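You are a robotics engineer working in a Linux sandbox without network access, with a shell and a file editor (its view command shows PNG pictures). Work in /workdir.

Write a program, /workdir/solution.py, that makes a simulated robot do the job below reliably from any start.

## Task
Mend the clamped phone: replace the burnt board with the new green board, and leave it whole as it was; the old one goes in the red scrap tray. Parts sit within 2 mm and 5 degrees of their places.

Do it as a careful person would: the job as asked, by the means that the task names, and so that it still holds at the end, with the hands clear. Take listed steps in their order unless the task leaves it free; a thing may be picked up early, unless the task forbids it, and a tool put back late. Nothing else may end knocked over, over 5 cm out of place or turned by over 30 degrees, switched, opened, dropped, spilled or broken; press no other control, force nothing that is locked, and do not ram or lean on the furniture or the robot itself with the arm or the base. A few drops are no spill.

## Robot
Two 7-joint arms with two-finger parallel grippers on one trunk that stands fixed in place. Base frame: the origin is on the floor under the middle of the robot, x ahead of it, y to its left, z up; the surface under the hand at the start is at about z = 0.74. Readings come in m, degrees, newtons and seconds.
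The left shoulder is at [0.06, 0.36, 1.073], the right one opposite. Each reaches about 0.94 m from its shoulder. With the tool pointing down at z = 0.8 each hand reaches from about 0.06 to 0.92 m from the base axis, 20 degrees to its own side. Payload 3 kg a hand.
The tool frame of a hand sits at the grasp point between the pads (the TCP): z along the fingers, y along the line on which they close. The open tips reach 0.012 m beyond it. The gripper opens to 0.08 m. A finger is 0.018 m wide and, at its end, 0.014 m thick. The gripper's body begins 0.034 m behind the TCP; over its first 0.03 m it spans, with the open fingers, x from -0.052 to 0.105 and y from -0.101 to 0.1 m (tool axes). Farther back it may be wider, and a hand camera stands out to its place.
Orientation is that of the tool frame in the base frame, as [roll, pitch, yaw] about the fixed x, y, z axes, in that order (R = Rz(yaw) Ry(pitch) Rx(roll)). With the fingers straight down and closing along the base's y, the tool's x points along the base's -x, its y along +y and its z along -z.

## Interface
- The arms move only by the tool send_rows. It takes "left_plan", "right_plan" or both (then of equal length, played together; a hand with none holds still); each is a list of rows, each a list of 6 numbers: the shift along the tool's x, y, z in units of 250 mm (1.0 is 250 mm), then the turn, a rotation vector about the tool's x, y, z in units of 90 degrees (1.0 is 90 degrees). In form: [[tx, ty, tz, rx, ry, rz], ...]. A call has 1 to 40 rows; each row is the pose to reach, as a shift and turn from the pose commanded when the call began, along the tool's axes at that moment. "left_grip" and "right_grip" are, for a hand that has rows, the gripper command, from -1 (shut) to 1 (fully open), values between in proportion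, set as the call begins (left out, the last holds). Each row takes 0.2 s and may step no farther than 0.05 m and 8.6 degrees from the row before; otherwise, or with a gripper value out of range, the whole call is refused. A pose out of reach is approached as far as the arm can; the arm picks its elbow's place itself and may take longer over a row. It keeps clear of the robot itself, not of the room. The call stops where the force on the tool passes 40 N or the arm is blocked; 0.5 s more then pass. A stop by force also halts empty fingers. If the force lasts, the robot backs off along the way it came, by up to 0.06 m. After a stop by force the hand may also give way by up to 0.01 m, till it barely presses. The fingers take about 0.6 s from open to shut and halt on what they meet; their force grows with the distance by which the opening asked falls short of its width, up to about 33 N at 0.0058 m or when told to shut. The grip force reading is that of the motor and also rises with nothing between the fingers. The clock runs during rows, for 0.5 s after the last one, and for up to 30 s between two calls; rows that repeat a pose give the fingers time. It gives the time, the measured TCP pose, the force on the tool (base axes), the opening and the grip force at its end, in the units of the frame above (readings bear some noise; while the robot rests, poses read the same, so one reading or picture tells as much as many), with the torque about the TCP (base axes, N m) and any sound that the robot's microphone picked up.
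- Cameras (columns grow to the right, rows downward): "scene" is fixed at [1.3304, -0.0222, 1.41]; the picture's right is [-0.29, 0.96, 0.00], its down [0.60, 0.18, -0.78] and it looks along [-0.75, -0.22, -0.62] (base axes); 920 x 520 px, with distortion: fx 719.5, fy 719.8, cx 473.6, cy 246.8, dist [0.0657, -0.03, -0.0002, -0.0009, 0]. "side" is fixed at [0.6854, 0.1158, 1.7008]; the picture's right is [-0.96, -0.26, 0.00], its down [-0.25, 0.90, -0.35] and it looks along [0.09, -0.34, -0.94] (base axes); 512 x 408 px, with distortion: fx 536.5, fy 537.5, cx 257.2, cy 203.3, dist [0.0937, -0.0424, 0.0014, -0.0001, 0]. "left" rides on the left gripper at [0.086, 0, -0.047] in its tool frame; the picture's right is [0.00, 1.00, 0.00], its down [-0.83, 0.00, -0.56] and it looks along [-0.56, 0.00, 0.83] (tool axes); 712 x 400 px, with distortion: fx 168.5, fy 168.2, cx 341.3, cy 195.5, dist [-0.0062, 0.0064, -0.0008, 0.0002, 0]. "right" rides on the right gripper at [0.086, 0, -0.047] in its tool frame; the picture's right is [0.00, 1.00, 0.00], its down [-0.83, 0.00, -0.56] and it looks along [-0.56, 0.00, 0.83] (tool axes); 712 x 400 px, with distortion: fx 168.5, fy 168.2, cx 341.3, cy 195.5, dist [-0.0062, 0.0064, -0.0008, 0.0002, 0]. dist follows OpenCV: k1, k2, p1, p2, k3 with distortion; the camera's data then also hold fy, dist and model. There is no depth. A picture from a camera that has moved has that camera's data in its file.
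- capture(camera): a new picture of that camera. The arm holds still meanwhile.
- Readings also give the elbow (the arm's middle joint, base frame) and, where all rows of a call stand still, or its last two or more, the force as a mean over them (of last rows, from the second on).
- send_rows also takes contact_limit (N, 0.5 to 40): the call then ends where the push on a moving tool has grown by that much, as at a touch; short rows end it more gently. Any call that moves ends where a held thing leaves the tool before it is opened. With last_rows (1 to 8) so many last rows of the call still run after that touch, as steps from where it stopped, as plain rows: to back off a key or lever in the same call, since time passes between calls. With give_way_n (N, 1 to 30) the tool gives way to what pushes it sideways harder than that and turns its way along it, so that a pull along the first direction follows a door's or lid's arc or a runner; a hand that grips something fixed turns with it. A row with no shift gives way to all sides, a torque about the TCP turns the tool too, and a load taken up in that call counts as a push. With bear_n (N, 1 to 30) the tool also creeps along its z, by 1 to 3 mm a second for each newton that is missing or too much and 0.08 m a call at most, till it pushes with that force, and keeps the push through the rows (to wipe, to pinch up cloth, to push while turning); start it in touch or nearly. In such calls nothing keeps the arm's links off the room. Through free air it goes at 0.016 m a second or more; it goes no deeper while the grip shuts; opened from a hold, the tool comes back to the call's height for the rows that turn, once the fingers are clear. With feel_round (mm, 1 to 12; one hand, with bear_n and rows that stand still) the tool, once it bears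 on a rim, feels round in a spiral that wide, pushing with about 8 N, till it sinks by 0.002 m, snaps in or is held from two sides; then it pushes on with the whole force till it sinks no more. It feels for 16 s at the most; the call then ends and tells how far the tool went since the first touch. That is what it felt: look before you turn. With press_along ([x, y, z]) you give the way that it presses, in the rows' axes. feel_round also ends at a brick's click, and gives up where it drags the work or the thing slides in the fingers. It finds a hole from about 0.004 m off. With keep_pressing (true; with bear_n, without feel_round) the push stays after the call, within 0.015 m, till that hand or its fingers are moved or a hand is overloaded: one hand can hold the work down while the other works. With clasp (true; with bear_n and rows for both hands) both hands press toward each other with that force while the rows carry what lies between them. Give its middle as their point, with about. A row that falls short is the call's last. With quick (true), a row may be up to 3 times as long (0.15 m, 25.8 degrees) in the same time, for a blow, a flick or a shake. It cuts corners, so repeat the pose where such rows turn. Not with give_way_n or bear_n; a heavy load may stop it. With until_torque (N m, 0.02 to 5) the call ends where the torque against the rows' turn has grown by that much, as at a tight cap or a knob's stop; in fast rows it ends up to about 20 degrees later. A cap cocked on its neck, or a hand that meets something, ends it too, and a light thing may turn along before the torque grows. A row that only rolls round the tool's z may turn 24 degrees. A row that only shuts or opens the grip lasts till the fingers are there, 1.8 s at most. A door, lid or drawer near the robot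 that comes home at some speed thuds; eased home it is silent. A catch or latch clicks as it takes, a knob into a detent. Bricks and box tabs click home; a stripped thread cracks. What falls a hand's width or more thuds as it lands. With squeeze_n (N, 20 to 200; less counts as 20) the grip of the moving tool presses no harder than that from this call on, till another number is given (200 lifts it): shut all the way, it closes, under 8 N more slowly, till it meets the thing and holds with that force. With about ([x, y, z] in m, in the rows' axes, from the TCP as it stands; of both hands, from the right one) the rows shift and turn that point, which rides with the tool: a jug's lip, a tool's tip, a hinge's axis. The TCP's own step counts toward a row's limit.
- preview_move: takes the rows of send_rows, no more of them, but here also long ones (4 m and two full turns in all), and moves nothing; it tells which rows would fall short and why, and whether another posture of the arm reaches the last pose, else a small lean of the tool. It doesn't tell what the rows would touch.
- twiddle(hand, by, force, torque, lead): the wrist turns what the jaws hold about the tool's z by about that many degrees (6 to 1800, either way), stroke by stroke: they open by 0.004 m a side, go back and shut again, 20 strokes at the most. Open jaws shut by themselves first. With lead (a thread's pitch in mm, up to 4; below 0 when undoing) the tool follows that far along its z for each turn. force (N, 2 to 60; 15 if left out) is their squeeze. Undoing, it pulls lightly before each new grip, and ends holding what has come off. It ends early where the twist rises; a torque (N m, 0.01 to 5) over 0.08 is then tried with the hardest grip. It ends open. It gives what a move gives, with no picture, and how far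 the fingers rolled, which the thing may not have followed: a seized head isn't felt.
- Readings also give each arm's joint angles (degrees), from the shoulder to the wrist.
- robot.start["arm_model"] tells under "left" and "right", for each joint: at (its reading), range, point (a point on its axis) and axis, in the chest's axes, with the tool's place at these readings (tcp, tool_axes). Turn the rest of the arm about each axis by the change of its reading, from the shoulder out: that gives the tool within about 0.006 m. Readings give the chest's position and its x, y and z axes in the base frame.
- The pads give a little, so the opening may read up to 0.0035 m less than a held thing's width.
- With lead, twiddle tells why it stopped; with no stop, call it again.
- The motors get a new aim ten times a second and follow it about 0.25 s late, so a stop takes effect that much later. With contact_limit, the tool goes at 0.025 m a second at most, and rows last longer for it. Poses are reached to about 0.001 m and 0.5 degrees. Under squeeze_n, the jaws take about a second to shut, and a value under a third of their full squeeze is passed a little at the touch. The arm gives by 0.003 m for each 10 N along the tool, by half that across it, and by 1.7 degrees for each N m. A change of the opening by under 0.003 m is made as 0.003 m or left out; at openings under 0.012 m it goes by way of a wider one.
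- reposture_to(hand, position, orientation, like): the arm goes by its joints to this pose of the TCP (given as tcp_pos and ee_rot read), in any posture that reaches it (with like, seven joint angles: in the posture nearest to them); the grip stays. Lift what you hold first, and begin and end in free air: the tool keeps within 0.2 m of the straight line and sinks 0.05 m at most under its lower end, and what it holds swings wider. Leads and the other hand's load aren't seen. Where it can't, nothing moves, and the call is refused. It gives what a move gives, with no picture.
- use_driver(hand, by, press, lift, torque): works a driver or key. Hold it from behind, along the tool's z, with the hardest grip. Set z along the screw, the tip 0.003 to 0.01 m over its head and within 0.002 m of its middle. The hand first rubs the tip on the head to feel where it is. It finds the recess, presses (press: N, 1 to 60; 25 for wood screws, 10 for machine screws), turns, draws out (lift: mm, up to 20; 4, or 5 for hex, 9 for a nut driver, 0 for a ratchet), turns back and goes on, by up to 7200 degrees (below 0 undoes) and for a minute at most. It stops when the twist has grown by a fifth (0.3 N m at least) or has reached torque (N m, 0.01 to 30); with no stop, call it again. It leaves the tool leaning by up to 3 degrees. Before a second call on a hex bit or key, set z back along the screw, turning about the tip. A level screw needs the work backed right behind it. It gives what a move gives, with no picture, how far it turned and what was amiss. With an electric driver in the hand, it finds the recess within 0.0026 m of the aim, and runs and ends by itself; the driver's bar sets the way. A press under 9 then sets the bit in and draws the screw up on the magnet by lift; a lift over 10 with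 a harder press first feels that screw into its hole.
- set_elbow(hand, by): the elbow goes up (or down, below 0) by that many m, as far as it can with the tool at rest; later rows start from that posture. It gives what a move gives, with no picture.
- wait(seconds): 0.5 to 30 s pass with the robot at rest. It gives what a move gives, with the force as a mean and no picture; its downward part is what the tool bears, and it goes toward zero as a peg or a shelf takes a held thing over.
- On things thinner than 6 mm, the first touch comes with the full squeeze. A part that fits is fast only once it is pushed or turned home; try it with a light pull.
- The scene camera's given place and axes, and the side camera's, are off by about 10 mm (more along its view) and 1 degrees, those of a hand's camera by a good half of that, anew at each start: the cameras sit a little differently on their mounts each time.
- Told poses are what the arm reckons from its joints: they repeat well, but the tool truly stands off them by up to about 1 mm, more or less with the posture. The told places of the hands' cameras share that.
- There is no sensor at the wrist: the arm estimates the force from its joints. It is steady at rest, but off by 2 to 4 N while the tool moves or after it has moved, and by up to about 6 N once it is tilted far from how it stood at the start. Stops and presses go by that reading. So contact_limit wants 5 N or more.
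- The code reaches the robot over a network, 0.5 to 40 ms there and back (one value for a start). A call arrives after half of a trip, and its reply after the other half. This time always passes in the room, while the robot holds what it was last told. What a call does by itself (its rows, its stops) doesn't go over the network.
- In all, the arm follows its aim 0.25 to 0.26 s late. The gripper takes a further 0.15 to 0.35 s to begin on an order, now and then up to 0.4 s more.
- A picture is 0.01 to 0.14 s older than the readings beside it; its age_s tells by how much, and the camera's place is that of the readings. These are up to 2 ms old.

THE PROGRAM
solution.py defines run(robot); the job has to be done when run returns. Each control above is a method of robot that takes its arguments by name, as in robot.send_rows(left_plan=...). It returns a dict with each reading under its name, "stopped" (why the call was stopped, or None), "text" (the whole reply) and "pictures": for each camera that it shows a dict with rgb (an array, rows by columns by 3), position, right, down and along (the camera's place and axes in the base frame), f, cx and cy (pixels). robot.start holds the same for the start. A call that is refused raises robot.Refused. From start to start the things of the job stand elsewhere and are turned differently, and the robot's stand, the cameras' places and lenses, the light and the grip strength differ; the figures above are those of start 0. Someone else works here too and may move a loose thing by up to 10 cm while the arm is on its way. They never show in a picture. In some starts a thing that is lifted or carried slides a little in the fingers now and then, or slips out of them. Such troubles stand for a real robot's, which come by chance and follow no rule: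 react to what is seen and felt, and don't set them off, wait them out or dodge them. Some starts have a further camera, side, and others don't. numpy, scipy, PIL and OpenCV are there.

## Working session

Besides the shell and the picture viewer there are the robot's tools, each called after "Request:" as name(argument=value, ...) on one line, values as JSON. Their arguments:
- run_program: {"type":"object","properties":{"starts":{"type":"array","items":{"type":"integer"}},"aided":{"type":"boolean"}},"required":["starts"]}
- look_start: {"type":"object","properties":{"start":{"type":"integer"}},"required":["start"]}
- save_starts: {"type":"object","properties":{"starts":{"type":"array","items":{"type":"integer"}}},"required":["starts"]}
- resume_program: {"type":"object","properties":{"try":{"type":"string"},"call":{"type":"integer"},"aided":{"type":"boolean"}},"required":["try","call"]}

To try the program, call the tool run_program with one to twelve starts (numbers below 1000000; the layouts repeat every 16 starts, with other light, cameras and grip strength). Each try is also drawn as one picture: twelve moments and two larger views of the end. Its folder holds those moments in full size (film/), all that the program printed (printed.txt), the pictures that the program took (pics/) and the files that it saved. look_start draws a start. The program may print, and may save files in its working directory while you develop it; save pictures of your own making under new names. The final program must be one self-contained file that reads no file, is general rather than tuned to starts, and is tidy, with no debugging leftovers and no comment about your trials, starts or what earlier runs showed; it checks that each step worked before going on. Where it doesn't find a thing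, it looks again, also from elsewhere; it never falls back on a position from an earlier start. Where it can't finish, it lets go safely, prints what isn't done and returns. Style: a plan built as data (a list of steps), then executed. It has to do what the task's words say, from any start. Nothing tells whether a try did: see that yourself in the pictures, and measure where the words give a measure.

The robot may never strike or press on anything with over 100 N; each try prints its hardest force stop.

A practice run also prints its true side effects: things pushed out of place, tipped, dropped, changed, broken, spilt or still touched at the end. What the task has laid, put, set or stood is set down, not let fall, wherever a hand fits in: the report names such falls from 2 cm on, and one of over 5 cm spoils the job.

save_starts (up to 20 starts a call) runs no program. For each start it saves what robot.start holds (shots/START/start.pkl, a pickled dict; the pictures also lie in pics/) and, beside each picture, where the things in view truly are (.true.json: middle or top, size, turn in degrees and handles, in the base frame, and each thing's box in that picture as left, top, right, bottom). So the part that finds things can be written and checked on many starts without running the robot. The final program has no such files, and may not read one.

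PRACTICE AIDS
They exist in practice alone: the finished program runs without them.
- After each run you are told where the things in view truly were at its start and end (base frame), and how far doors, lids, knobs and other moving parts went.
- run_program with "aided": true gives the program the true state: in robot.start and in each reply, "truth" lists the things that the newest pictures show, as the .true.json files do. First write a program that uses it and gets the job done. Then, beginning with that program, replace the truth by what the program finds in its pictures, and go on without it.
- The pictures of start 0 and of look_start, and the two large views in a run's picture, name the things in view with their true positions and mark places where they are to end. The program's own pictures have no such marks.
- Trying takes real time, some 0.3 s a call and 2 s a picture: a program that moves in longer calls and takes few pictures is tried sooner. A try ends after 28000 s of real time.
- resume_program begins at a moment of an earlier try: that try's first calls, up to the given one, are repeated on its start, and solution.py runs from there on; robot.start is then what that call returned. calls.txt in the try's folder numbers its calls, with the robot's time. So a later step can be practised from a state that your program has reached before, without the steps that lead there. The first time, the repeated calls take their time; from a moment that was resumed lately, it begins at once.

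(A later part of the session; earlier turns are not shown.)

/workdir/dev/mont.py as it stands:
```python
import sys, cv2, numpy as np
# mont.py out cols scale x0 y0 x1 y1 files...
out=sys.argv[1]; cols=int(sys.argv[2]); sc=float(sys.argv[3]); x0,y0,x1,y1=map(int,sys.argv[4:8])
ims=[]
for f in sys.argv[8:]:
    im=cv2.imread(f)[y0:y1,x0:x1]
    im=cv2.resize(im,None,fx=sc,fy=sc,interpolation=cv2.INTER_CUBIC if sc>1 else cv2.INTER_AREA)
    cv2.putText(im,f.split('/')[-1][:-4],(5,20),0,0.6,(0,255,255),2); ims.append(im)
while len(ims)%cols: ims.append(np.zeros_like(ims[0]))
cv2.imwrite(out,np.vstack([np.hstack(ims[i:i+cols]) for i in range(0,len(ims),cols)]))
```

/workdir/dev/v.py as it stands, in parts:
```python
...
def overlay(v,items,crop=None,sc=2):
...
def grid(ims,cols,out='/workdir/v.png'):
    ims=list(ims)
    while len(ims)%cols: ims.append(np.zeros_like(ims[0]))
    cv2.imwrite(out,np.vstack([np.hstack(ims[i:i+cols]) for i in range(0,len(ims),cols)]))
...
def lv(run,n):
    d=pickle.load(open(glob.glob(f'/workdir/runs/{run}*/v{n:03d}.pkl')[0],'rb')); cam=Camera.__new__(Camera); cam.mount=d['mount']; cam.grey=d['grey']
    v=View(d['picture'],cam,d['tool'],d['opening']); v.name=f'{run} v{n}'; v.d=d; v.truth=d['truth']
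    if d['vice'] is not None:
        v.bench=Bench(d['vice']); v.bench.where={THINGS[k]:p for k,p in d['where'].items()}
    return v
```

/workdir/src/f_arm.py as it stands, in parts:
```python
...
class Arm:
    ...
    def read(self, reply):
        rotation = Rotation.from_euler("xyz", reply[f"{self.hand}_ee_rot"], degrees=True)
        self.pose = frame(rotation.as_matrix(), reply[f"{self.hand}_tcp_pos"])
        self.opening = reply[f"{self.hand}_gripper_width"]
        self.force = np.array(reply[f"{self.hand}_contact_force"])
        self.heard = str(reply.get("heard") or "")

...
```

```bash
cd /workdir && cat dev/e8.py; cat dev/lib0.py | head -80; sed -n 165,200p runs/015_start5/log.txt | cut -c1-200
```

```text
def run(robot):
    a=Arm2(robot); D=down(90); a.sync(); L=Arm2(robot,'left'); L.sync()
    a.to([0.70,-0.203,0.92],D)
    n=[0]
    def views(tag,c,zs=(0.835,),yaws=(90,135,180),close=True):
        for yaw in yaws:
            for z in zs:
                d=np.array([math.cos(math.radians(yaw)),math.sin(math.radians(yaw))])
                a.to([c[0]-0.06*d[0],c[1]-0.06*d[1],c[2]+z-0.79],down(yaw),hold=2); a.cap(f'k_{tag}_{n[0]:02d}'); n[0]+=1
        if close:
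          for dy in (-0.04,-0.075,-0.11):
            a.to([c[0],c[1]+dy,c[2]+0.025],D,hold=2); a.cap(f'k_{tag}_{n[0]:02d}'); n[0]+=1
        a.to([c[0],c[1],0.84],D)
    def under(tag):
        a.to([0.6,-0.15,0.9],D)
        Rr=np.array([[0,0,1.],[1,0,0],[0,1,0]]).T
        Rr=np.array([[-1,0,0.],[0,0,1],[0,1,0]]).T
        a.to([0.55,-0.15,1.0],down(180))
        a.to([0.55,-0.06,1.0],Rr)
        Rl=np.array([[-1,0,0.],[0,0,-1],[0,-1,0]]).T
        L.to([0.55,0.1,1.0],Rl)
        L.to([0.60,-0.01,1.0],Rl,hold=2); print(a.last['right_joint angles'],L.last['left_joint angles']); L.cap('u_'+tag)
        L.to([0.55,0.1,1.0],Rl)
        a.to([0.55,-0.15,1.0],down(180)); a.to([0.6,-0.15,0.9],D)
    def take(c,z,w):
        a.to([c[0],c[1],0.83],D,grip=w+0.014); a.to([c[0],c[1],z],D,step=0.008); a.grip(0)
        a.to(a.cp+[0,0,0.012],step=0.003); a.to([c[0],c[1],0.84])
    def put(c,z,w):
        a.to([c[0],c[1],0.84],D); a.to([c[0],c[1],z+0.012],D); a.to([c[0],c[1],z-0.002],D,contact_limit=6); a.grip(w+0.012); a.to([c[0],c[1],0.84],D)
    a.to([0.70,-0.203,0.92],down(10)); a.to([0.70,-0.203,0.92],D); a.sync()
    views('phone',[0.836,-0.203,0.79],zs=(0.83,0.88),yaws=(90,135,180))
    views('new',[0.714,-0.203,0.768],yaws=(90,),zs=(0.85,))
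    take([0.836,-0.203],0.7925,0.052); under('cover'); put([0.68,0.02],0.7545,0.052)
    views('cover',[0.68,0.02,0.755],yaws=(90,))
    views('open',[0.836,-0.203,0.79])
    take([0.836,-0.1755],0.7975,0.046); under('keypad'); put([0.72,-0.105],0.7605,0.046)
    views('keypad',[0.72,-0.125,0.755],yaws=(90,))
    take([0.836,-0.231],0.7978,0.046); under('screen'); put([0.70,-0.31],0.7605,0.046)
    views('burnt',[0.836,-0.203,0.79],yaws=(90,))
    take([0.836,-0.203],0.7925,0.044); under('burnt'); put([0.55,0.02],0.7525,0.044)
    views('shell',[0.836,-0.203,0.79])
    take([0.714,-0.203],0.766,0.044); under('new'); put([0.47,0.02],0.7525,0.044)
    a.to([0.70,-0.25,0.86],D,hold=2); a.cap('k_pad')
    a.to([0.70,-0.33,0.83],D,hold=2); a.cap('k_screen')
import math, pickle, time, os
import numpy as np, cv2
from scipy.spatial.transform import Rotation as Rot

def rpy(a): return Rot.from_euler('xyz', a, degrees=True).as_matrix()
def down(yaw, lean=0.0, side=0.0):
    """tool down; yaw = heading of tool x in base; lean about tool y"""
    return Rot.from_euler('z', yaw, degrees=True).as_matrix() @ np.diag([1.,-1,-1]) @ Rot.from_euler('yx', [lean, side], degrees=True).as_matrix()
class Arm:
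    def __init__(s, robot, hand='right'):
        s.r=robot; s.h=hand; s.last=robot.start; s.log=[]
    @property
    def p(s): return np.array(s.last[s.h+'_tcp_pos'])
    @property
    def R(s): return rpy(s.last[s.h+'_ee_rot'])
    @property
    def F(s): return np.array(s.last[s.h+'_contact_force'])
    @property
    def w(s): return s.last[s.h+'_gripper_width']
    def show(s,tag=''):
        l=s.last;h=s.h
        print(tag,'t',l['time'],'p',l[h+'_tcp_pos'],l[h+'_ee_rot'],'F',l[h+'_contact_force'],'T',l[h+'_torque'],'w',l[h+'_gripper_width'],l[h+'_finger_force'],'q',l[h+'_joint angles'],'stop',l['stopped'], {k:v for k,v in l.items() if 'sound' in k})
    def rows(s,p,R,step=0.03,turn=7,hold=0):
        R=s.R if R is None else R
        d=s.R.T@(np.array(p)-s.p); rv=Rot.from_matrix(s.R.T@R).as_rotvec(degrees=True)
        n=max(1,math.ceil(np.linalg.norm(d)/step),math.ceil(np.linalg.norm(rv)/turn)); n=min(n,40-hold)
        rows=[list(map(float,np.r_[d/0.25,rv/90]*(i+1)/n)) for i in range(n)]
        return rows+[rows[-1]]*hold
    def go(s,p,R=None,step=0.03,hold=0,grip=None,tag='go',**kw):
        a={s.h+'_plan':s.rows(p,R,step,hold=hold)}
        if grip is not None: a[s.h+'_grip']=grip/0.04-1
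        s.last=s.r.send_rows(**a,**kw); s.show(tag); return s.last
    def grip(s,w,n=1,**kw):
        s.last=s.r.send_rows(**{s.h+'_plan':[[0]*6]*n,s.h+'_grip':w/0.04-1},**kw); s.show('grip'); return s.last
    def cap(s,name,cam=None):
        cam=cam or s.h
        r=s.r.capture(camera=cam)
        d=dict(r['pictures'][cam]); d['tcp']=s.p; d['R']=s.R; d['w']=s.w; d['truth']=r.get('truth'); d['text']=r['text']
        pickle.dump(d,open(name+'.pkl','wb')); cv2.imwrite(name+'.png',d['rgb'][:,:,::-1])
        return r
def tr(r,names=None):
    for t in r.get('truth') or []:
        if t['name'] in ('repair leaflet','repair job board','phone vice','scrap','red scrap tray','rear shell'): continue
        if names and not any(n in t['name'] for n in names): continue
        print('   T',t['name'],t.get('centre'),t.get('size'),t.get('yaw'),t.get('tilt'),t.get('foot_top_z'))
def fine(a,p,R=None,n=3,**kw):
    R=a.R if R is None else R
    a.go(p,R,**kw)
    for i in range(n):
        if np.linalg.norm(a.p-p)<0.00025: break
        a.go(p,R,tag='  fix')
def heard(r): 
    h=[l for l in r['text'].split('\n') if l.startswith('heard')]
    if h: print('   ',h)
def _show(s,tag=''):
    l=s.last;h=s.h
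    print(tag,l['time'],l[h+'_tcp_pos'],l[h+'_ee_rot'],'F',l[h+'_contact_force'],'w',l[h+'_gripper_width'],l[h+'_finger_force'],(l['stopped'] or '')[:60],l.get('heard',''))
Arm.show=_show
class Arm2(Arm):
    """tracks the commanded pose"""
    def sync(s): s.cp=s.p; s.cR=s.R
    def to(s,p,R=None,step=0.03,hold=0,grip=None,tag='to',ease=False,**kw):
        R=s.cR if R is None else R
        d=s.cR.T@(np.array(p)-s.cp); rv=Rot.from_matrix(s.cR.T@R).as_rotvec(degrees=True)
        n=max(1,math.ceil(np.linalg.norm(d)/step),math.ceil(np.linalg.norm(rv)/7)); n=min(n,40-hold)
        u=(np.arange(n)+1)/n
        if ease:
            n=2*n+1; u=(np.arange(n)+1)/n; u=u*u*(3-2*u)
        rows=[list(map(float,np.r_[d/0.25,rv/90]*k)) for k in u]; rows+= [rows[-1]]*hold
        a={s.h+'_plan':rows}
        if grip is not None: a[s.h+'_grip']=grip/0.04-1
        s.last=s.r.send_rows(**a,**kw); s.cp=np.array(p,float); s.cR=R
        s.err(tag)
        if np.linalg.norm(s.p-s.cp)>0.008 and not s.last['stopped']: print('SHORT',[l for l in s.last['text'].split('\n') if not l.startswith(('left_','right_','chest'))]); s.sync()
        if s.last['stopped']: s.sync()
        return s.last
    def err(s,tag):
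        l=s.last
        print(tag,l['time'],np.round(s.cp,4),'e',np.round((s.p-s.cp)*1000,1),np.round(Rot.from_matrix(s.R@s.cR.T).as_rotvec(degrees=True),1),'F',l[s.h+'_contact_force'],'w',s.w,(l['stopped'] or '')[:40],l.get('heard',''))
    play 3 to [714.0 -203.0 774.8 h90.0 t180.0] e -0.0 0.1 -0.1 -0.1 -0.1 0.0 F [-0.5  1.4  1.7] w 0.058  
    play 4 to [714.0 -203.0 766.8 h90.0 t180.0] e 0.3 -0.0 -0.2 -0.1 -0.1 0.0 F [0.  2.4 0.9] w 0.058  
    play 1 to [714.0 -203.0 766.8 h90.0 t180.0] e 0.3 -0.0 -0.2 -0.1 -0.0 0.0 F [0.  2.5 0.9] w 0.0428  
    play 7 to [714.0 -203.0 778.8 h90.0 t180.0] e -0.4 -0.4 -0.4 -0.1 -0.1 0.0 F [-0.5  1.2  0.1] w 0.0428  
    play 3 to [713.9 -203.1 793.3 h90.0 t180.0] e -0.2 0.4 -0.1 -0.1 0.0 0.0 F [-0.3  2.  -0.8] w 0.0428  
    play 4 to [713.9 -203.1 793.3 h90.0 t180.0] e -0.3 0.3 0.1 -0.1 -0.1 0.0 F [-0.1  2.1 -0.9] w 0.0428  
  look v030 call 122 t 166.0 [714.2 -203.4 793.2 h90.0 t179.9]
  in_hand new board 0.3 0.0 0.2 0.0 -0.1 0.0 0.93 [714.2 -203.4 781.5 h90.0 t0.0] TRUE [0.714, -0.203, 0.784] foot [0.782, 0.785] h90 t0
    play 10 to [836.2 -202.9 815.1 h90.1 t179.9] e -0.6 -0.1 0.2 0.0 -0.2 0.1 F [0.2 1.3 0.4] w 0.0 stopped in row 9 (right hand): the held thing left the tool; the commanded pose is now the measured 
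Setback (fit the new board): the arm stopped: stopped in row 9 (right hand): the held thing left the tool; the commanded pose is now the measured one
    play 4 to [836.1 -203.5 814.9 h90.0 t179.8] e -0.0 0.0 -0.1 0.0 0.1 0.0 F [-0.1  1.   0.1] w 0.0  
    play 6 to [829.5 -204.6 868.1 h90.1 t180.0] e 0.2 0.1 -0.1 -0.1 -0.1 0.1 F [-1.3  1.2  0.5] w 0.0  
  look v031 call 126 t 171.3 [829.6 -204.4 868.2 h90.0 t179.9]
   measure new board 1 [739.7 -130.2 745.6 h131.8 t3.8] 0.07 seat  TRUE [0.777, -0.204, 0.758] foot [0.748, 0.767] h-90 t158
   measure new board 1 [785.3 -147.6 744.5 h41.6 t0.0] 0.12 seat  TRUE [0.777, -0.204, 0.758] foot [0.748, 0.767] h-90 t158
   measure new board 1 [774.6 -205.8 741.0 h-90.4 t19.5] 0.54 seat  TRUE [0.777, -0.204, 0.758] foot [0.748, 0.767] h-90 t158
   measure new board 1 [749.5 -128.9 765.2 h131.2 t2.2] 0.13 seat  TRUE [0.777, -0.204, 0.758] foot [0.748, 0.767] h-90 t158
   measure new board 1 [724.7 -185.3 742.8 h-158.8 t26.2] 0.28 seat  TRUE [0.777, -0.204, 0.758] foot [0.748, 0.767] h-90 t158
  hunt new board [774.6 -205.8 741.0 h-90.4 t19.5] 0.54 TRUE [0.777, -0.204, 0.758] foot [0.748, 0.767] h-90 t158
    play 8 to [774.6 -235.8 796.0 h90.1 t180.0] e 0.4 -0.0 -0.7 -0.1 -0.1 0.1 F [-0.2  0.5  0.1] w 0.0  
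  look v032 call 128 t 175.7 [774.6 -235.4 796.7 h90.0 t179.9]
   measure new board 2 [776.8 -203.6 746.9 h-90.7 t24.0] 0.39 seat  TRUE [0.777, -0.204, 0.758] foot [0.748, 0.767] h-90 t158
    play 10 to [736.2 -203.4 908.1 h90.1 t180.0] e 0.1 -0.4 -0.0 -0.1 -0.1 0.1 F [-0.3  1.4  1.3] w 0.0  
  look v033 call 130 t 178.3 [735.8 -203.3 908.1 h90.0 t179.9]
   measure new board 1 [784.7 -144.9 736.4 h16.9 t12.4] 0.17 seat  TRUE [0.777, -0.204, 0.758] foot [0.748, 0.767] h-90 t158
   measure new board 1 [741.0 -129.1 736.5 h132.1 t3.3] 0.07 seat  TRUE [0.777, -0.204, 0.758] foot [0.748, 0.767] h-90 t158
   measure new board 1 [740.9 -131.2 753.5 h128.8 t3.7] 0.13 seat  TRUE [0.777, -0.204, 0.758] foot [0.748, 0.767] h-90 t158
   measure new board 1 [626.7 -204.9 740.1 h90.0 t0.0] 0.0 seat  TRUE [0.777, -0.204, 0.758] foot [0.748, 0.767] h-90 t158
   measure new board 1 [780.2 -170.5 738.5 h-92.9 t24.7] 0.41 seat  TRUE [0.777, -0.204, 0.758] foot [0.748, 0.767] h-90 t158
  hunt new board [780.2 -170.5 738.5 h-92.9 t24.7] 0.41 TRUE [0.777, -0.204, 0.758] foot [0.748, 0.767] h-90 t158
    play 10 to [780.3 -200.5 793.5 h90.1 t180.0] e 0.5 -0.2 0.5 0.1 0.3 0.1 F [-0.4  1.   0.3] w 0.0  
  look v034 call 132 t 183.1 [780.1 -200.0 793.0 h90.0 t179.7]
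   measure new board 2 [780.7 -168.7 744.7 h-90.4 t14.1] 0.25 seat  TRUE [0.777, -0.204, 0.758] foot [0.748, 0.767] h-90 t158
    play 12 to [736.0 -83.4 908.1 h90.1 t180.0] e -0.3 0.3 0.1 0.2 0.3 0.1 F [-0.4  0.5  0.8] w 0.0  
  look v035 call 134 t 186.1 [736.3 -83.7 908.0 h90.0 t179.6]
   measure new board 1 [739.8 -144.4 738.3 h126.4 t13.4] 0.1 seat  TRUE [0.777, -0.204, 0.758] foot [0.748, 0.767] h-90 t158
```

```bash
cd /workdir && python dev/mont.py v.png 2 2.5 190 60 500 330 runs/012_start0/u_cover.png runs/012_start0/u_keypad.png runs/012_start0/u_screen.png runs/012_start0/u_new.png && cat > t.py <<'E'
exec(open('/workdir/dev/v.py').read())
ims=[overlay(lv(r,n),[],(160,0,560,330),2) for r,n in (('015_start5',31),('015_start5',32),('015_start6',31),('015_start11',26))]
grid(ims,2,'/workdir/v2.png')
E
python t.py
```

```text
(no output)
```

View /workdir/v.png

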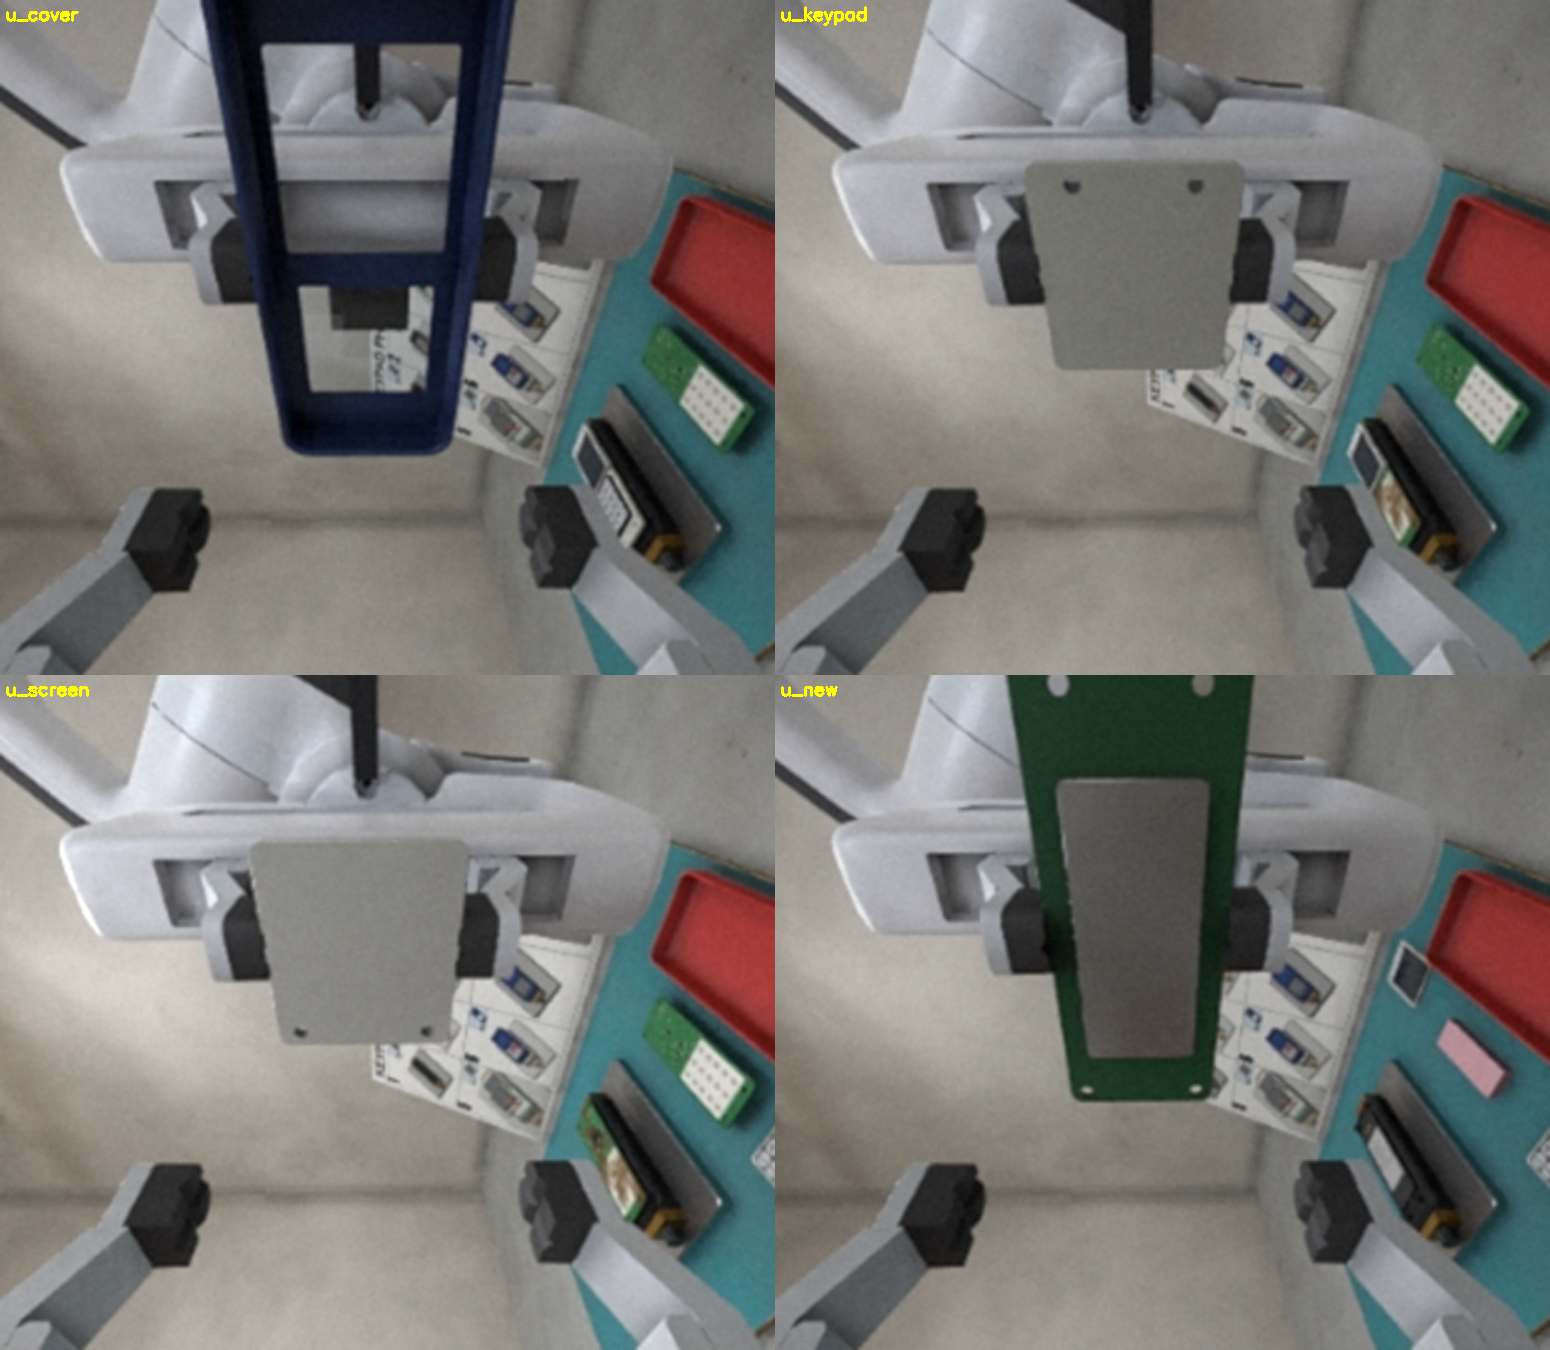

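View /workdir/v2.png

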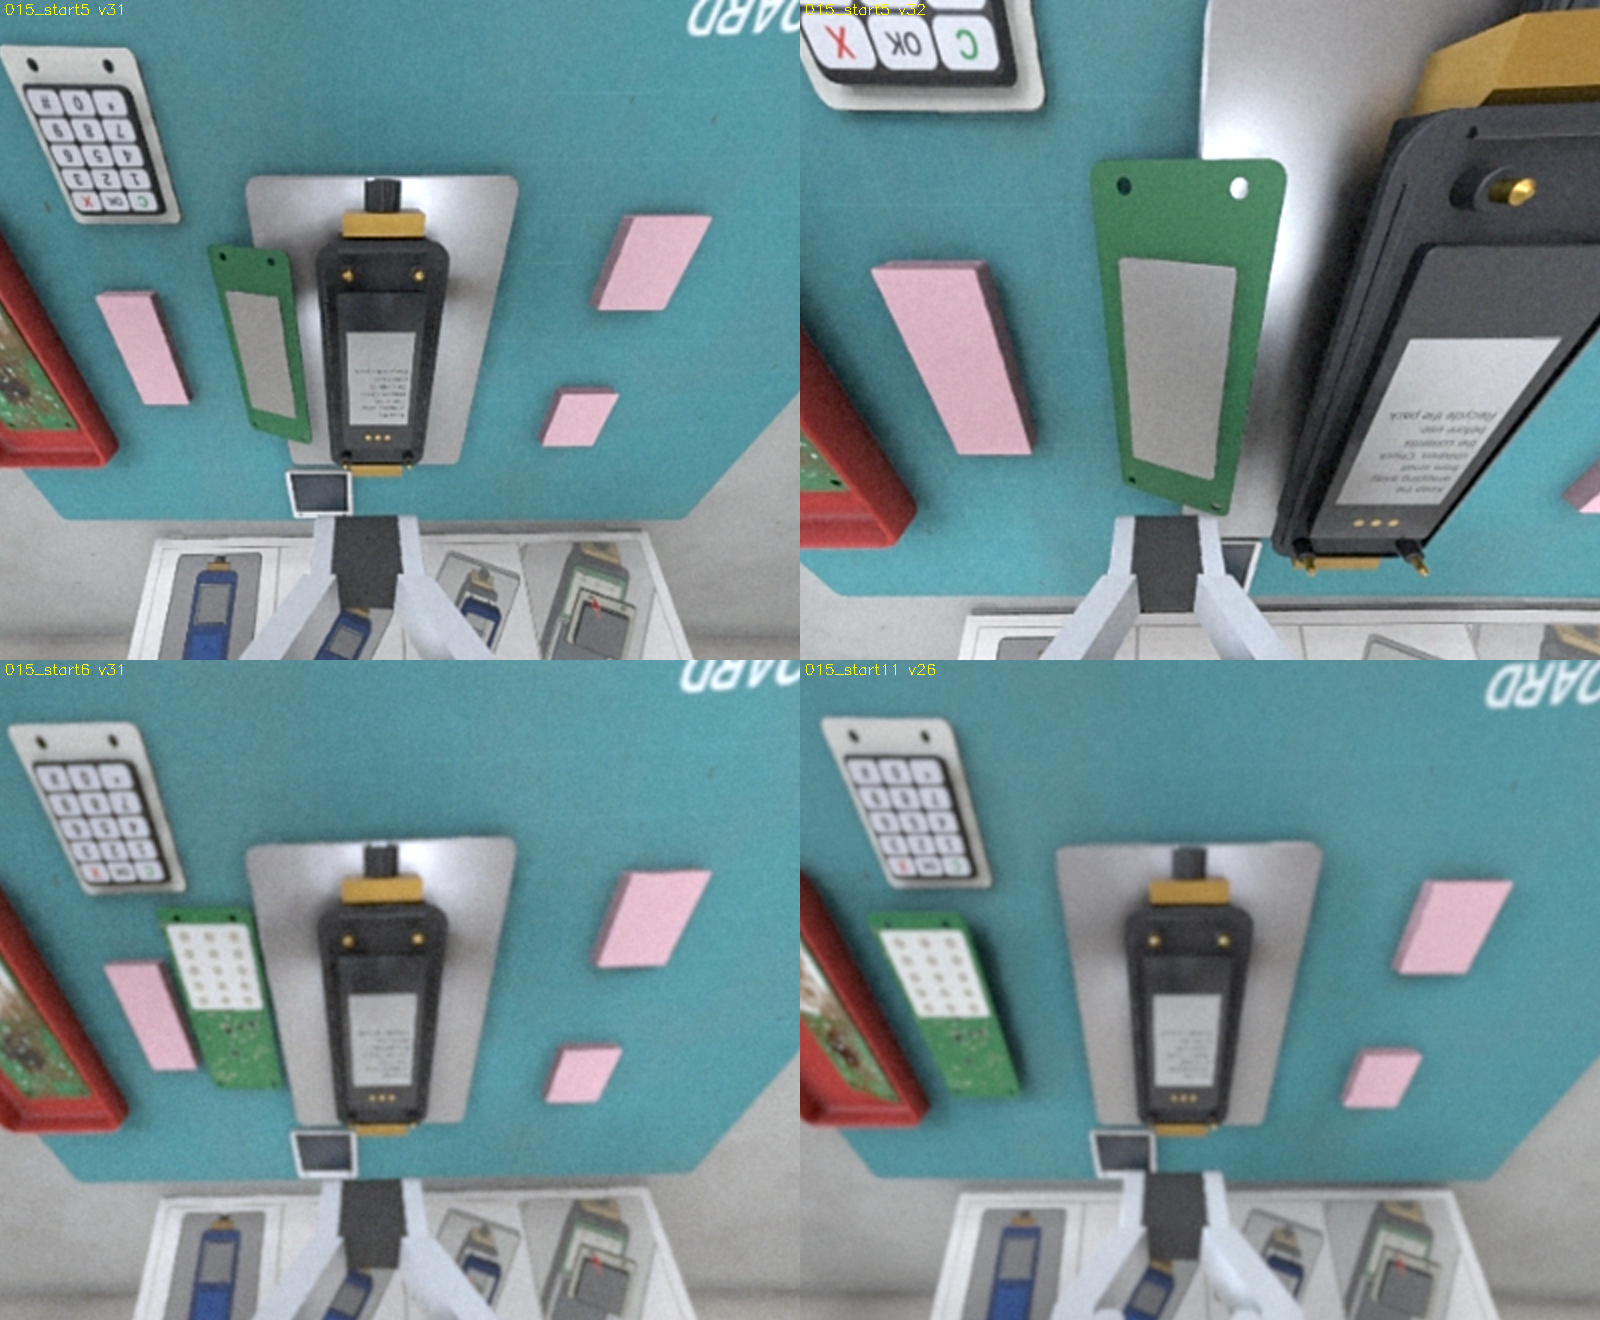

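Request:
run_program(starts=[16,17,19,20,21,22,24,27,28,30], aided=true)

```text
start 16: the program ran to its end; ended at 294 s after 227 calls; force stops 0; side effects: none; picture: runs/016_start16/film.png
truly, at the start (base frame, m): new green board middle [0.714, -0.203, 0.758], turned -180.0 degrees; small screen middle [0.836, -0.231, 0.787], turned -180.0 degrees; keypad middle [0.836, -0.175, 0.789], turned -180.0 degrees; rear shell middle [0.836, -0.203, 0.781], turned -180.0 degrees; front cover middle [0.836, -0.203, 0.785], turned -180.0 degrees; scrap top [0.631, -0.203, 0.752], turned -180.0 degrees; repair leaflet middle [0.825, -0.479, 0.873], turned -179.0 degrees; red scrap tray middle [0.631, -0.203, 0.757], turned -180.0 degrees
truly, at the end (base frame, m): new green board middle [0.836, -0.202, 0.784], turned -180.0 degrees; small screen middle [0.837, -0.23, 0.787], turned -180.0 degrees; keypad middle [0.837, -0.175, 0.789], turned -180.0 degrees; rear shell middle [0.836, -0.203, 0.781], turned -180.0 degrees; front cover middle [0.836, -0.203, 0.785], turned -180.0 degrees; burnt board middle [0.632, -0.201, 0.754], turned 180.0 degrees; scrap top [0.631, -0.203, 0.752], turned -180.0 degrees; red scrap tray middle [0.631, -0.203, 0.757], turned -180.0 degrees; phone vice middle [0.836, -0.203, 0.762], turned -180.0 degrees; repair job board middle [0.836, -0.213, 0.748], turned -180.0 degrees; repair leaflet middle [0.825, -0.479, 0.873], turned -179.0 degrees
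Setback (take the screen out): the arm stopped: stopped in row 3 (right hand): the held thing left the tool; t

start 17: the program ran to its end; ended at 330 s after 210 calls; force stops 0; side effects: none; picture: runs/016_start17/film.png
truly, at the start (base frame, m): new green board middle [0.714, -0.203, 0.758], turned -180.0 degrees; small screen middle [0.836, -0.231, 0.787], turned -180.0 degrees; keypad middle [0.836, -0.175, 0.789], turned -180.0 degrees; rear shell middle [0.836, -0.203, 0.781], turned -180.0 degrees; front cover middle [0.836, -0.203, 0.785], turned -180.0 degrees; scrap top [0.631, -0.203, 0.752], turned -180.0 degrees; red scrap tray middle [0.631, -0.203, 0.757], turned -180.0 degrees
truly, at the end (base frame, m): new green board middle [0.632, -0.201, 0.754], turned 180.0 degrees; small screen middle [0.797, -0.322, 0.75], turned 180.0 degrees; keypad middle [0.727, -0.113, 0.751], turned 180.0 degrees; rear shell middle [0.836, -0.203, 0.781], turned 180.0 degrees; front cover middle [0.696, 0.007, 0.747], turned 180.0 degrees; burnt board middle [0.631, -0.201, 0.757], turned 180.0 degrees; scrap top [0.631, -0.203, 0.752], turned -180.0 degrees; red scrap tray middle [0.631, -0.203, 0.757], turned -180.0 degrees; phone vice middle [0.836, -0.203, 0.762], turned 180.0 degrees; repair job board middle [0.836, -0.213, 0.748], turned -180.0 degrees; repair leaflet middle [0.865, -0.482, 0.873], turned 180.0 degrees
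Setback (put the burnt board in the scrap tray): the arm stopped: stopped in row 10 (right hand): the held thi
Setback (fit the new board): the fingers can't get at the new board
Setback (fit the new board): the fingers can't get at the new board
Setback (fit the new board): the new board is not to be seen
Setback (fit the new board): the new board is not to be seen
Setback (fit the new board): the new board is not to be seen
Not done: fit the new board; fit the screen; fit the keypad; put the cover on; press the cover home; take the

start 19: the program ran to its end; ended at 285 s after 214 calls; force stops 0; side effects: none; picture: runs/016_start19/film.png
truly, at the start (base frame, m): new green board middle [0.714, -0.203, 0.758], turned 180.0 degrees; small screen middle [0.836, -0.231, 0.787], turned -180.0 degrees; keypad middle [0.836, -0.176, 0.789], turned 180.0 degrees; rear shell middle [0.836, -0.203, 0.781], turned -180.0 degrees; front cover middle [0.836, -0.203, 0.785], turned -180.0 degrees; scrap top [0.631, -0.203, 0.752], turned 180.0 degrees; red scrap tray middle [0.631, -0.203, 0.757], turned 180.0 degrees; repair leaflet middle [0.828, -0.484, 0.873], turned -180.0 degrees
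truly, at the end (base frame, m): new green board middle [0.837, -0.202, 0.784], turned 180.0 degrees; small screen middle [0.837, -0.23, 0.787], turned 180.0 degrees; keypad middle [0.837, -0.175, 0.789], turned 180.0 degrees; rear shell middle [0.836, -0.203, 0.781], turned 180.0 degrees; front cover middle [0.836, -0.203, 0.785], turned 180.0 degrees; burnt board middle [0.632, -0.201, 0.754], turned -180.0 degrees; scrap top [0.631, -0.203, 0.752], turned 180.0 degrees; red scrap tray middle [0.631, -0.203, 0.757], turned 180.0 degrees; phone vice middle [0.836, -0.203, 0.762], turned 180.0 degrees; repair job board middle [0.836, -0.213, 0.748], turned 180.0 degrees; repair leaflet middle [0.828, -0.484, 0.873], turned -180.0 degrees

start 20: the program ran to its end; ended at 290 s after 219 calls; force stops 0; side effects: none; picture: runs/016_start20/film.png
truly, at the start (base frame, m): new green board middle [0.714, -0.203, 0.758], turned -180.0 degrees; small screen middle [0.836, -0.231, 0.787], turned -180.0 degrees; keypad middle [0.836, -0.175, 0.789], turned -180.0 degrees; rear shell middle [0.836, -0.203, 0.781], turned -180.0 degrees; front cover middle [0.836, -0.203, 0.785], turned -180.0 degrees; scrap top [0.618, -0.197, 0.752], turned -170.0 degrees; red scrap tray middle [0.618, -0.197, 0.757], turned -170.0 degrees
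truly, at the end (base frame, m): new green board middle [0.836, -0.202, 0.784], turned 180.0 degrees; small screen middle [0.836, -0.23, 0.787], turned -180.0 degrees; keypad middle [0.836, -0.175, 0.789], turned 180.0 degrees; rear shell middle [0.836, -0.203, 0.781], turned 180.0 degrees; front cover middle [0.836, -0.203, 0.785], turned 180.0 degrees; burnt board middle [0.618, -0.195, 0.754], turned -171.0 degrees; scrap top [0.618, -0.197, 0.752], turned -170.0 degrees; red scrap tray middle [0.618, -0.197, 0.757], turned -170.0 degrees; phone vice middle [0.836, -0.203, 0.762], turned 180.0 degrees; repair job board middle [0.836, -0.213, 0.748], turned -180.0 degrees; repair leaflet middle [0.83, -0.476, 0.873], turned 178.0 degrees

start 21: the program ran to its end; ended at 274 s after 213 calls; force stops 0; side effects: none; picture: runs/016_start21/film.png
truly, at the start (base frame, m): new green board middle [0.714, -0.203, 0.758], turned 180.0 degrees; small screen middle [0.836, -0.231, 0.787], turned -180.0 degrees; keypad middle [0.836, -0.176, 0.789], turned 180.0 degrees; rear shell middle [0.836, -0.203, 0.781], turned -180.0 degrees; front cover middle [0.836, -0.203, 0.785], turned -180.0 degrees; scrap top [0.631, -0.203, 0.752], turned 180.0 degrees; red scrap tray middle [0.631, -0.203, 0.757], turned 180.0 degrees
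truly, at the end (base frame, m): new green board middle [0.836, -0.202, 0.784], turned -180.0 degrees; small screen middle [0.836, -0.23, 0.787], turned -180.0 degrees; keypad middle [0.836, -0.176, 0.789], turned -180.0 degrees; rear shell middle [0.836, -0.203, 0.781], turned -180.0 degrees; front cover middle [0.836, -0.203, 0.785], turned 180.0 degrees; burnt board middle [0.631, -0.201, 0.754], turned 180.0 degrees; scrap top [0.631, -0.203, 0.752], turned 180.0 degrees; red scrap tray middle [0.631, -0.203, 0.757], turned 180.0 degrees; phone vice middle [0.836, -0.203, 0.762], turned -180.0 degrees; repair job board middle [0.836, -0.213, 0.748], turned 180.0 degrees; repair leaflet middle [0.861, -0.479, 0.873], turned -179.0 degrees

start 22: the program ran to its end; ended at 283 s after 213 calls; force stops 0; side effects: none; picture: runs/016_start22/film.png
truly, at the start (base frame, m): new green board middle [0.714, -0.203, 0.758], turned -180.0 degrees; small screen middle [0.836, -0.231, 0.787], turned -180.0 degrees; keypad middle [0.836, -0.175, 0.789], turned -180.0 degrees; rear shell middle [0.836, -0.203, 0.781], turned -180.0 degrees; front cover middle [0.836, -0.203, 0.785], turned -180.0 degrees; scrap top [0.631, -0.203, 0.752], turned -180.0 degrees; red scrap tray middle [0.631, -0.203, 0.757], turned -180.0 degrees
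truly, at the end (base frame, m): new green board middle [0.837, -0.203, 0.784], turned 180.0 degrees; small screen middle [0.837, -0.231, 0.787], turned 180.0 degrees; keypad middle [0.836, -0.175, 0.789], turned -180.0 degrees; rear shell middle [0.836, -0.203, 0.781], turned -180.0 degrees; front cover middle [0.836, -0.203, 0.785], turned 180.0 degrees; burnt board middle [0.631, -0.201, 0.754], turned -180.0 degrees; scrap top [0.631, -0.203, 0.752], turned -180.0 degrees; red scrap tray middle [0.631, -0.203, 0.757], turned -180.0 degrees; phone vice middle [0.836, -0.203, 0.762], turned -180.0 degrees; repair job board middle [0.836, -0.213, 0.748], turned -180.0 degrees; repair leaflet middle [0.855, -0.479, 0.873], turned -179.0 degrees

start 24: the program ran to its end; ended at 277 s after 211 calls; force stops 0; side effects: none; picture: runs/016_start24/film.png
truly, at the start (base frame, m): new green board middle [0.714, -0.203, 0.758], turned -180.0 degrees; small screen middle [0.836, -0.231, 0.787], turned -180.0 degrees; keypad middle [0.836, -0.175, 0.789], turned -180.0 degrees; rear shell middle [0.836, -0.203, 0.781], turned -180.0 degrees; front cover middle [0.836, -0.203, 0.785], turned -180.0 degrees; scrap top [0.631, -0.203, 0.752], turned -180.0 degrees; red scrap tray middle [0.631, -0.203, 0.757], turned -180.0 degrees
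truly, at the end (base frame, m): new green board middle [0.836, -0.203, 0.784], turned 180.0 degrees; small screen middle [0.836, -0.231, 0.787], turned 180.0 degrees; keypad middle [0.836, -0.175, 0.789], turned 180.0 degrees; rear shell middle [0.836, -0.203, 0.781], turned 180.0 degrees; front cover middle [0.836, -0.203, 0.785], turned -180.0 degrees; burnt board middle [0.631, -0.201, 0.754], turned -180.0 degrees; scrap top [0.631, -0.203, 0.752], turned -180.0 degrees; red scrap tray middle [0.631, -0.203, 0.757], turned -180.0 degrees; repair leaflet middle [0.785, -0.473, 0.873], turned 180.0 degrees; phone vice middle [0.836, -0.203, 0.762], turned 180.0 degrees; repair job board middle [0.836, -0.213, 0.748], turned -180.0 degrees

start 27: the program ran to its end; ended at 384 s after 288 calls; force stops 0; side effects: none; picture: runs/016_start27/film.png
truly, at the start (base frame, m): new green board middle [0.714, -0.203, 0.758], turned -180.0 degrees; small screen middle [0.836, -0.231, 0.787], turned -180.0 degrees; keypad middle [0.836, -0.175, 0.789], turned -180.0 degrees; rear shell middle [0.836, -0.203, 0.781], turned -180.0 degrees; front cover middle [0.836, -0.203, 0.785], turned -180.0 degrees; scrap top [0.631, -0.203, 0.752], turned -180.0 degrees; red scrap tray middle [0.631, -0.203, 0.757], turned -180.0 degrees; repair leaflet middle [0.859, -0.474, 0.873], turned -179.0 degrees
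truly, at the end (base frame, m): new green board middle [0.836, -0.203, 0.784], turned -180.0 degrees; small screen middle [0.836, -0.231, 0.787], turned -180.0 degrees; keypad middle [0.836, -0.183, 0.791], turned -180.0 degrees; rear shell middle [0.836, -0.203, 0.781], turned -180.0 degrees; front cover middle [0.695, 0.007, 0.747], turned 179.0 degrees; burnt board middle [0.631, -0.201, 0.754], turned -180.0 degrees; scrap top [0.631, -0.203, 0.752], turned -180.0 degrees; phone vice middle [0.836, -0.203, 0.762], turned -180.0 degrees; repair job board middle [0.836, -0.213, 0.748], turned -180.0 degrees; red scrap tray middle [0.631, -0.203, 0.757], turned -180.0 degrees; repair leaflet middle [0.859, -0.474, 0.873], turned -179.0 degrees
Setback (take the keypad out): the arm stopped: stopped in row 7 (right hand): the held thing left the tool; t
Setback (fit the keypad): the keypad is not in its seat
Setback (fit the keypad): the keypad is not in its seat
Setback (fit the keypad): the keypad is not in its seat
Setback (fit the keypad): the keypad is not in its seat
Setback (fit the keypad): the keypad is not in its seat
Not done: fit the keypad; put the cover on; press the cover home; take the hand away

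start 28: the program ran to its end; ended at 277 s after 209 calls; force stops 0; side effects: none; picture: runs/016_start28/film.png
truly, at the start (base frame, m): new green board middle [0.714, -0.203, 0.758], turned -180.0 degrees; small screen middle [0.836, -0.231, 0.787], turned -180.0 degrees; keypad middle [0.836, -0.175, 0.789], turned -180.0 degrees; rear shell middle [0.836, -0.203, 0.781], turned -180.0 degrees; front cover middle [0.836, -0.203, 0.785], turned -180.0 degrees; scrap top [0.631, -0.203, 0.752], turned -180.0 degrees; red scrap tray middle [0.631, -0.203, 0.757], turned -180.0 degrees; repair leaflet middle [0.836, -0.479, 0.873], turned -180.0 degrees; phone vice middle [0.836, -0.203, 0.762], turned -180.0 degrees
truly, at the end (base frame, m): new green board middle [0.836, -0.202, 0.784], turned -180.0 degrees; small screen middle [0.836, -0.231, 0.787], turned -180.0 degrees; keypad middle [0.836, -0.175, 0.789], turned -179.0 degrees; rear shell middle [0.836, -0.203, 0.781], turned -180.0 degrees; front cover middle [0.836, -0.203, 0.785], turned -180.0 degrees; burnt board middle [0.631, -0.201, 0.754], turned 180.0 degrees; scrap top [0.631, -0.203, 0.752], turned -180.0 degrees; red scrap tray middle [0.631, -0.203, 0.757], turned -180.0 degrees; phone vice middle [0.836, -0.203, 0.762], turned -180.0 degrees; repair job board middle [0.836, -0.213, 0.748], turned -180.0 degrees; repair leaflet middle [0.836, -0.479, 0.873], turned -180.0 degrees

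start 30: the program ran to its end; ended at 301 s after 233 calls; force stops 0; side effects: none; picture: runs/016_start30/film.png
truly, at the start (base frame, m): new green board middle [0.714, -0.203, 0.758], turned -180.0 degrees; small screen middle [0.836, -0.231, 0.787], turned -180.0 degrees; keypad middle [0.836, -0.175, 0.789], turned -180.0 degrees; rear shell middle [0.836, -0.203, 0.781], turned -180.0 degrees; front cover middle [0.836, -0.203, 0.785], turned -180.0 degrees; scrap top [0.631, -0.203, 0.752], turned -180.0 degrees; red scrap tray middle [0.631, -0.203, 0.757], turned -180.0 degrees
truly, at the end (base frame, m): new green board middle [0.837, -0.202, 0.784], turned -180.0 degrees; small screen middle [0.836, -0.23, 0.787], turned -180.0 degrees; keypad middle [0.837, -0.175, 0.789], turned -179.0 degrees; rear shell middle [0.836, -0.202, 0.781], turned 180.0 degrees; front cover middle [0.836, -0.202, 0.785], turned 180.0 degrees; burnt board middle [0.631, -0.201, 0.754], turned -180.0 degrees; scrap top [0.631, -0.203, 0.752], turned -180.0 degrees; red scrap tray middle [0.631, -0.203, 0.757], turned -180.0 degrees; phone vice middle [0.836, -0.202, 0.762], turned 180.0 degrees; repair job board middle [0.836, -0.213, 0.748], turned -180.0 degrees; repair leaflet middle [0.836, -0.479, 0.873], turned -180.0 degrees
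Setback (fit the keypad): the keypad is not in its seat
```

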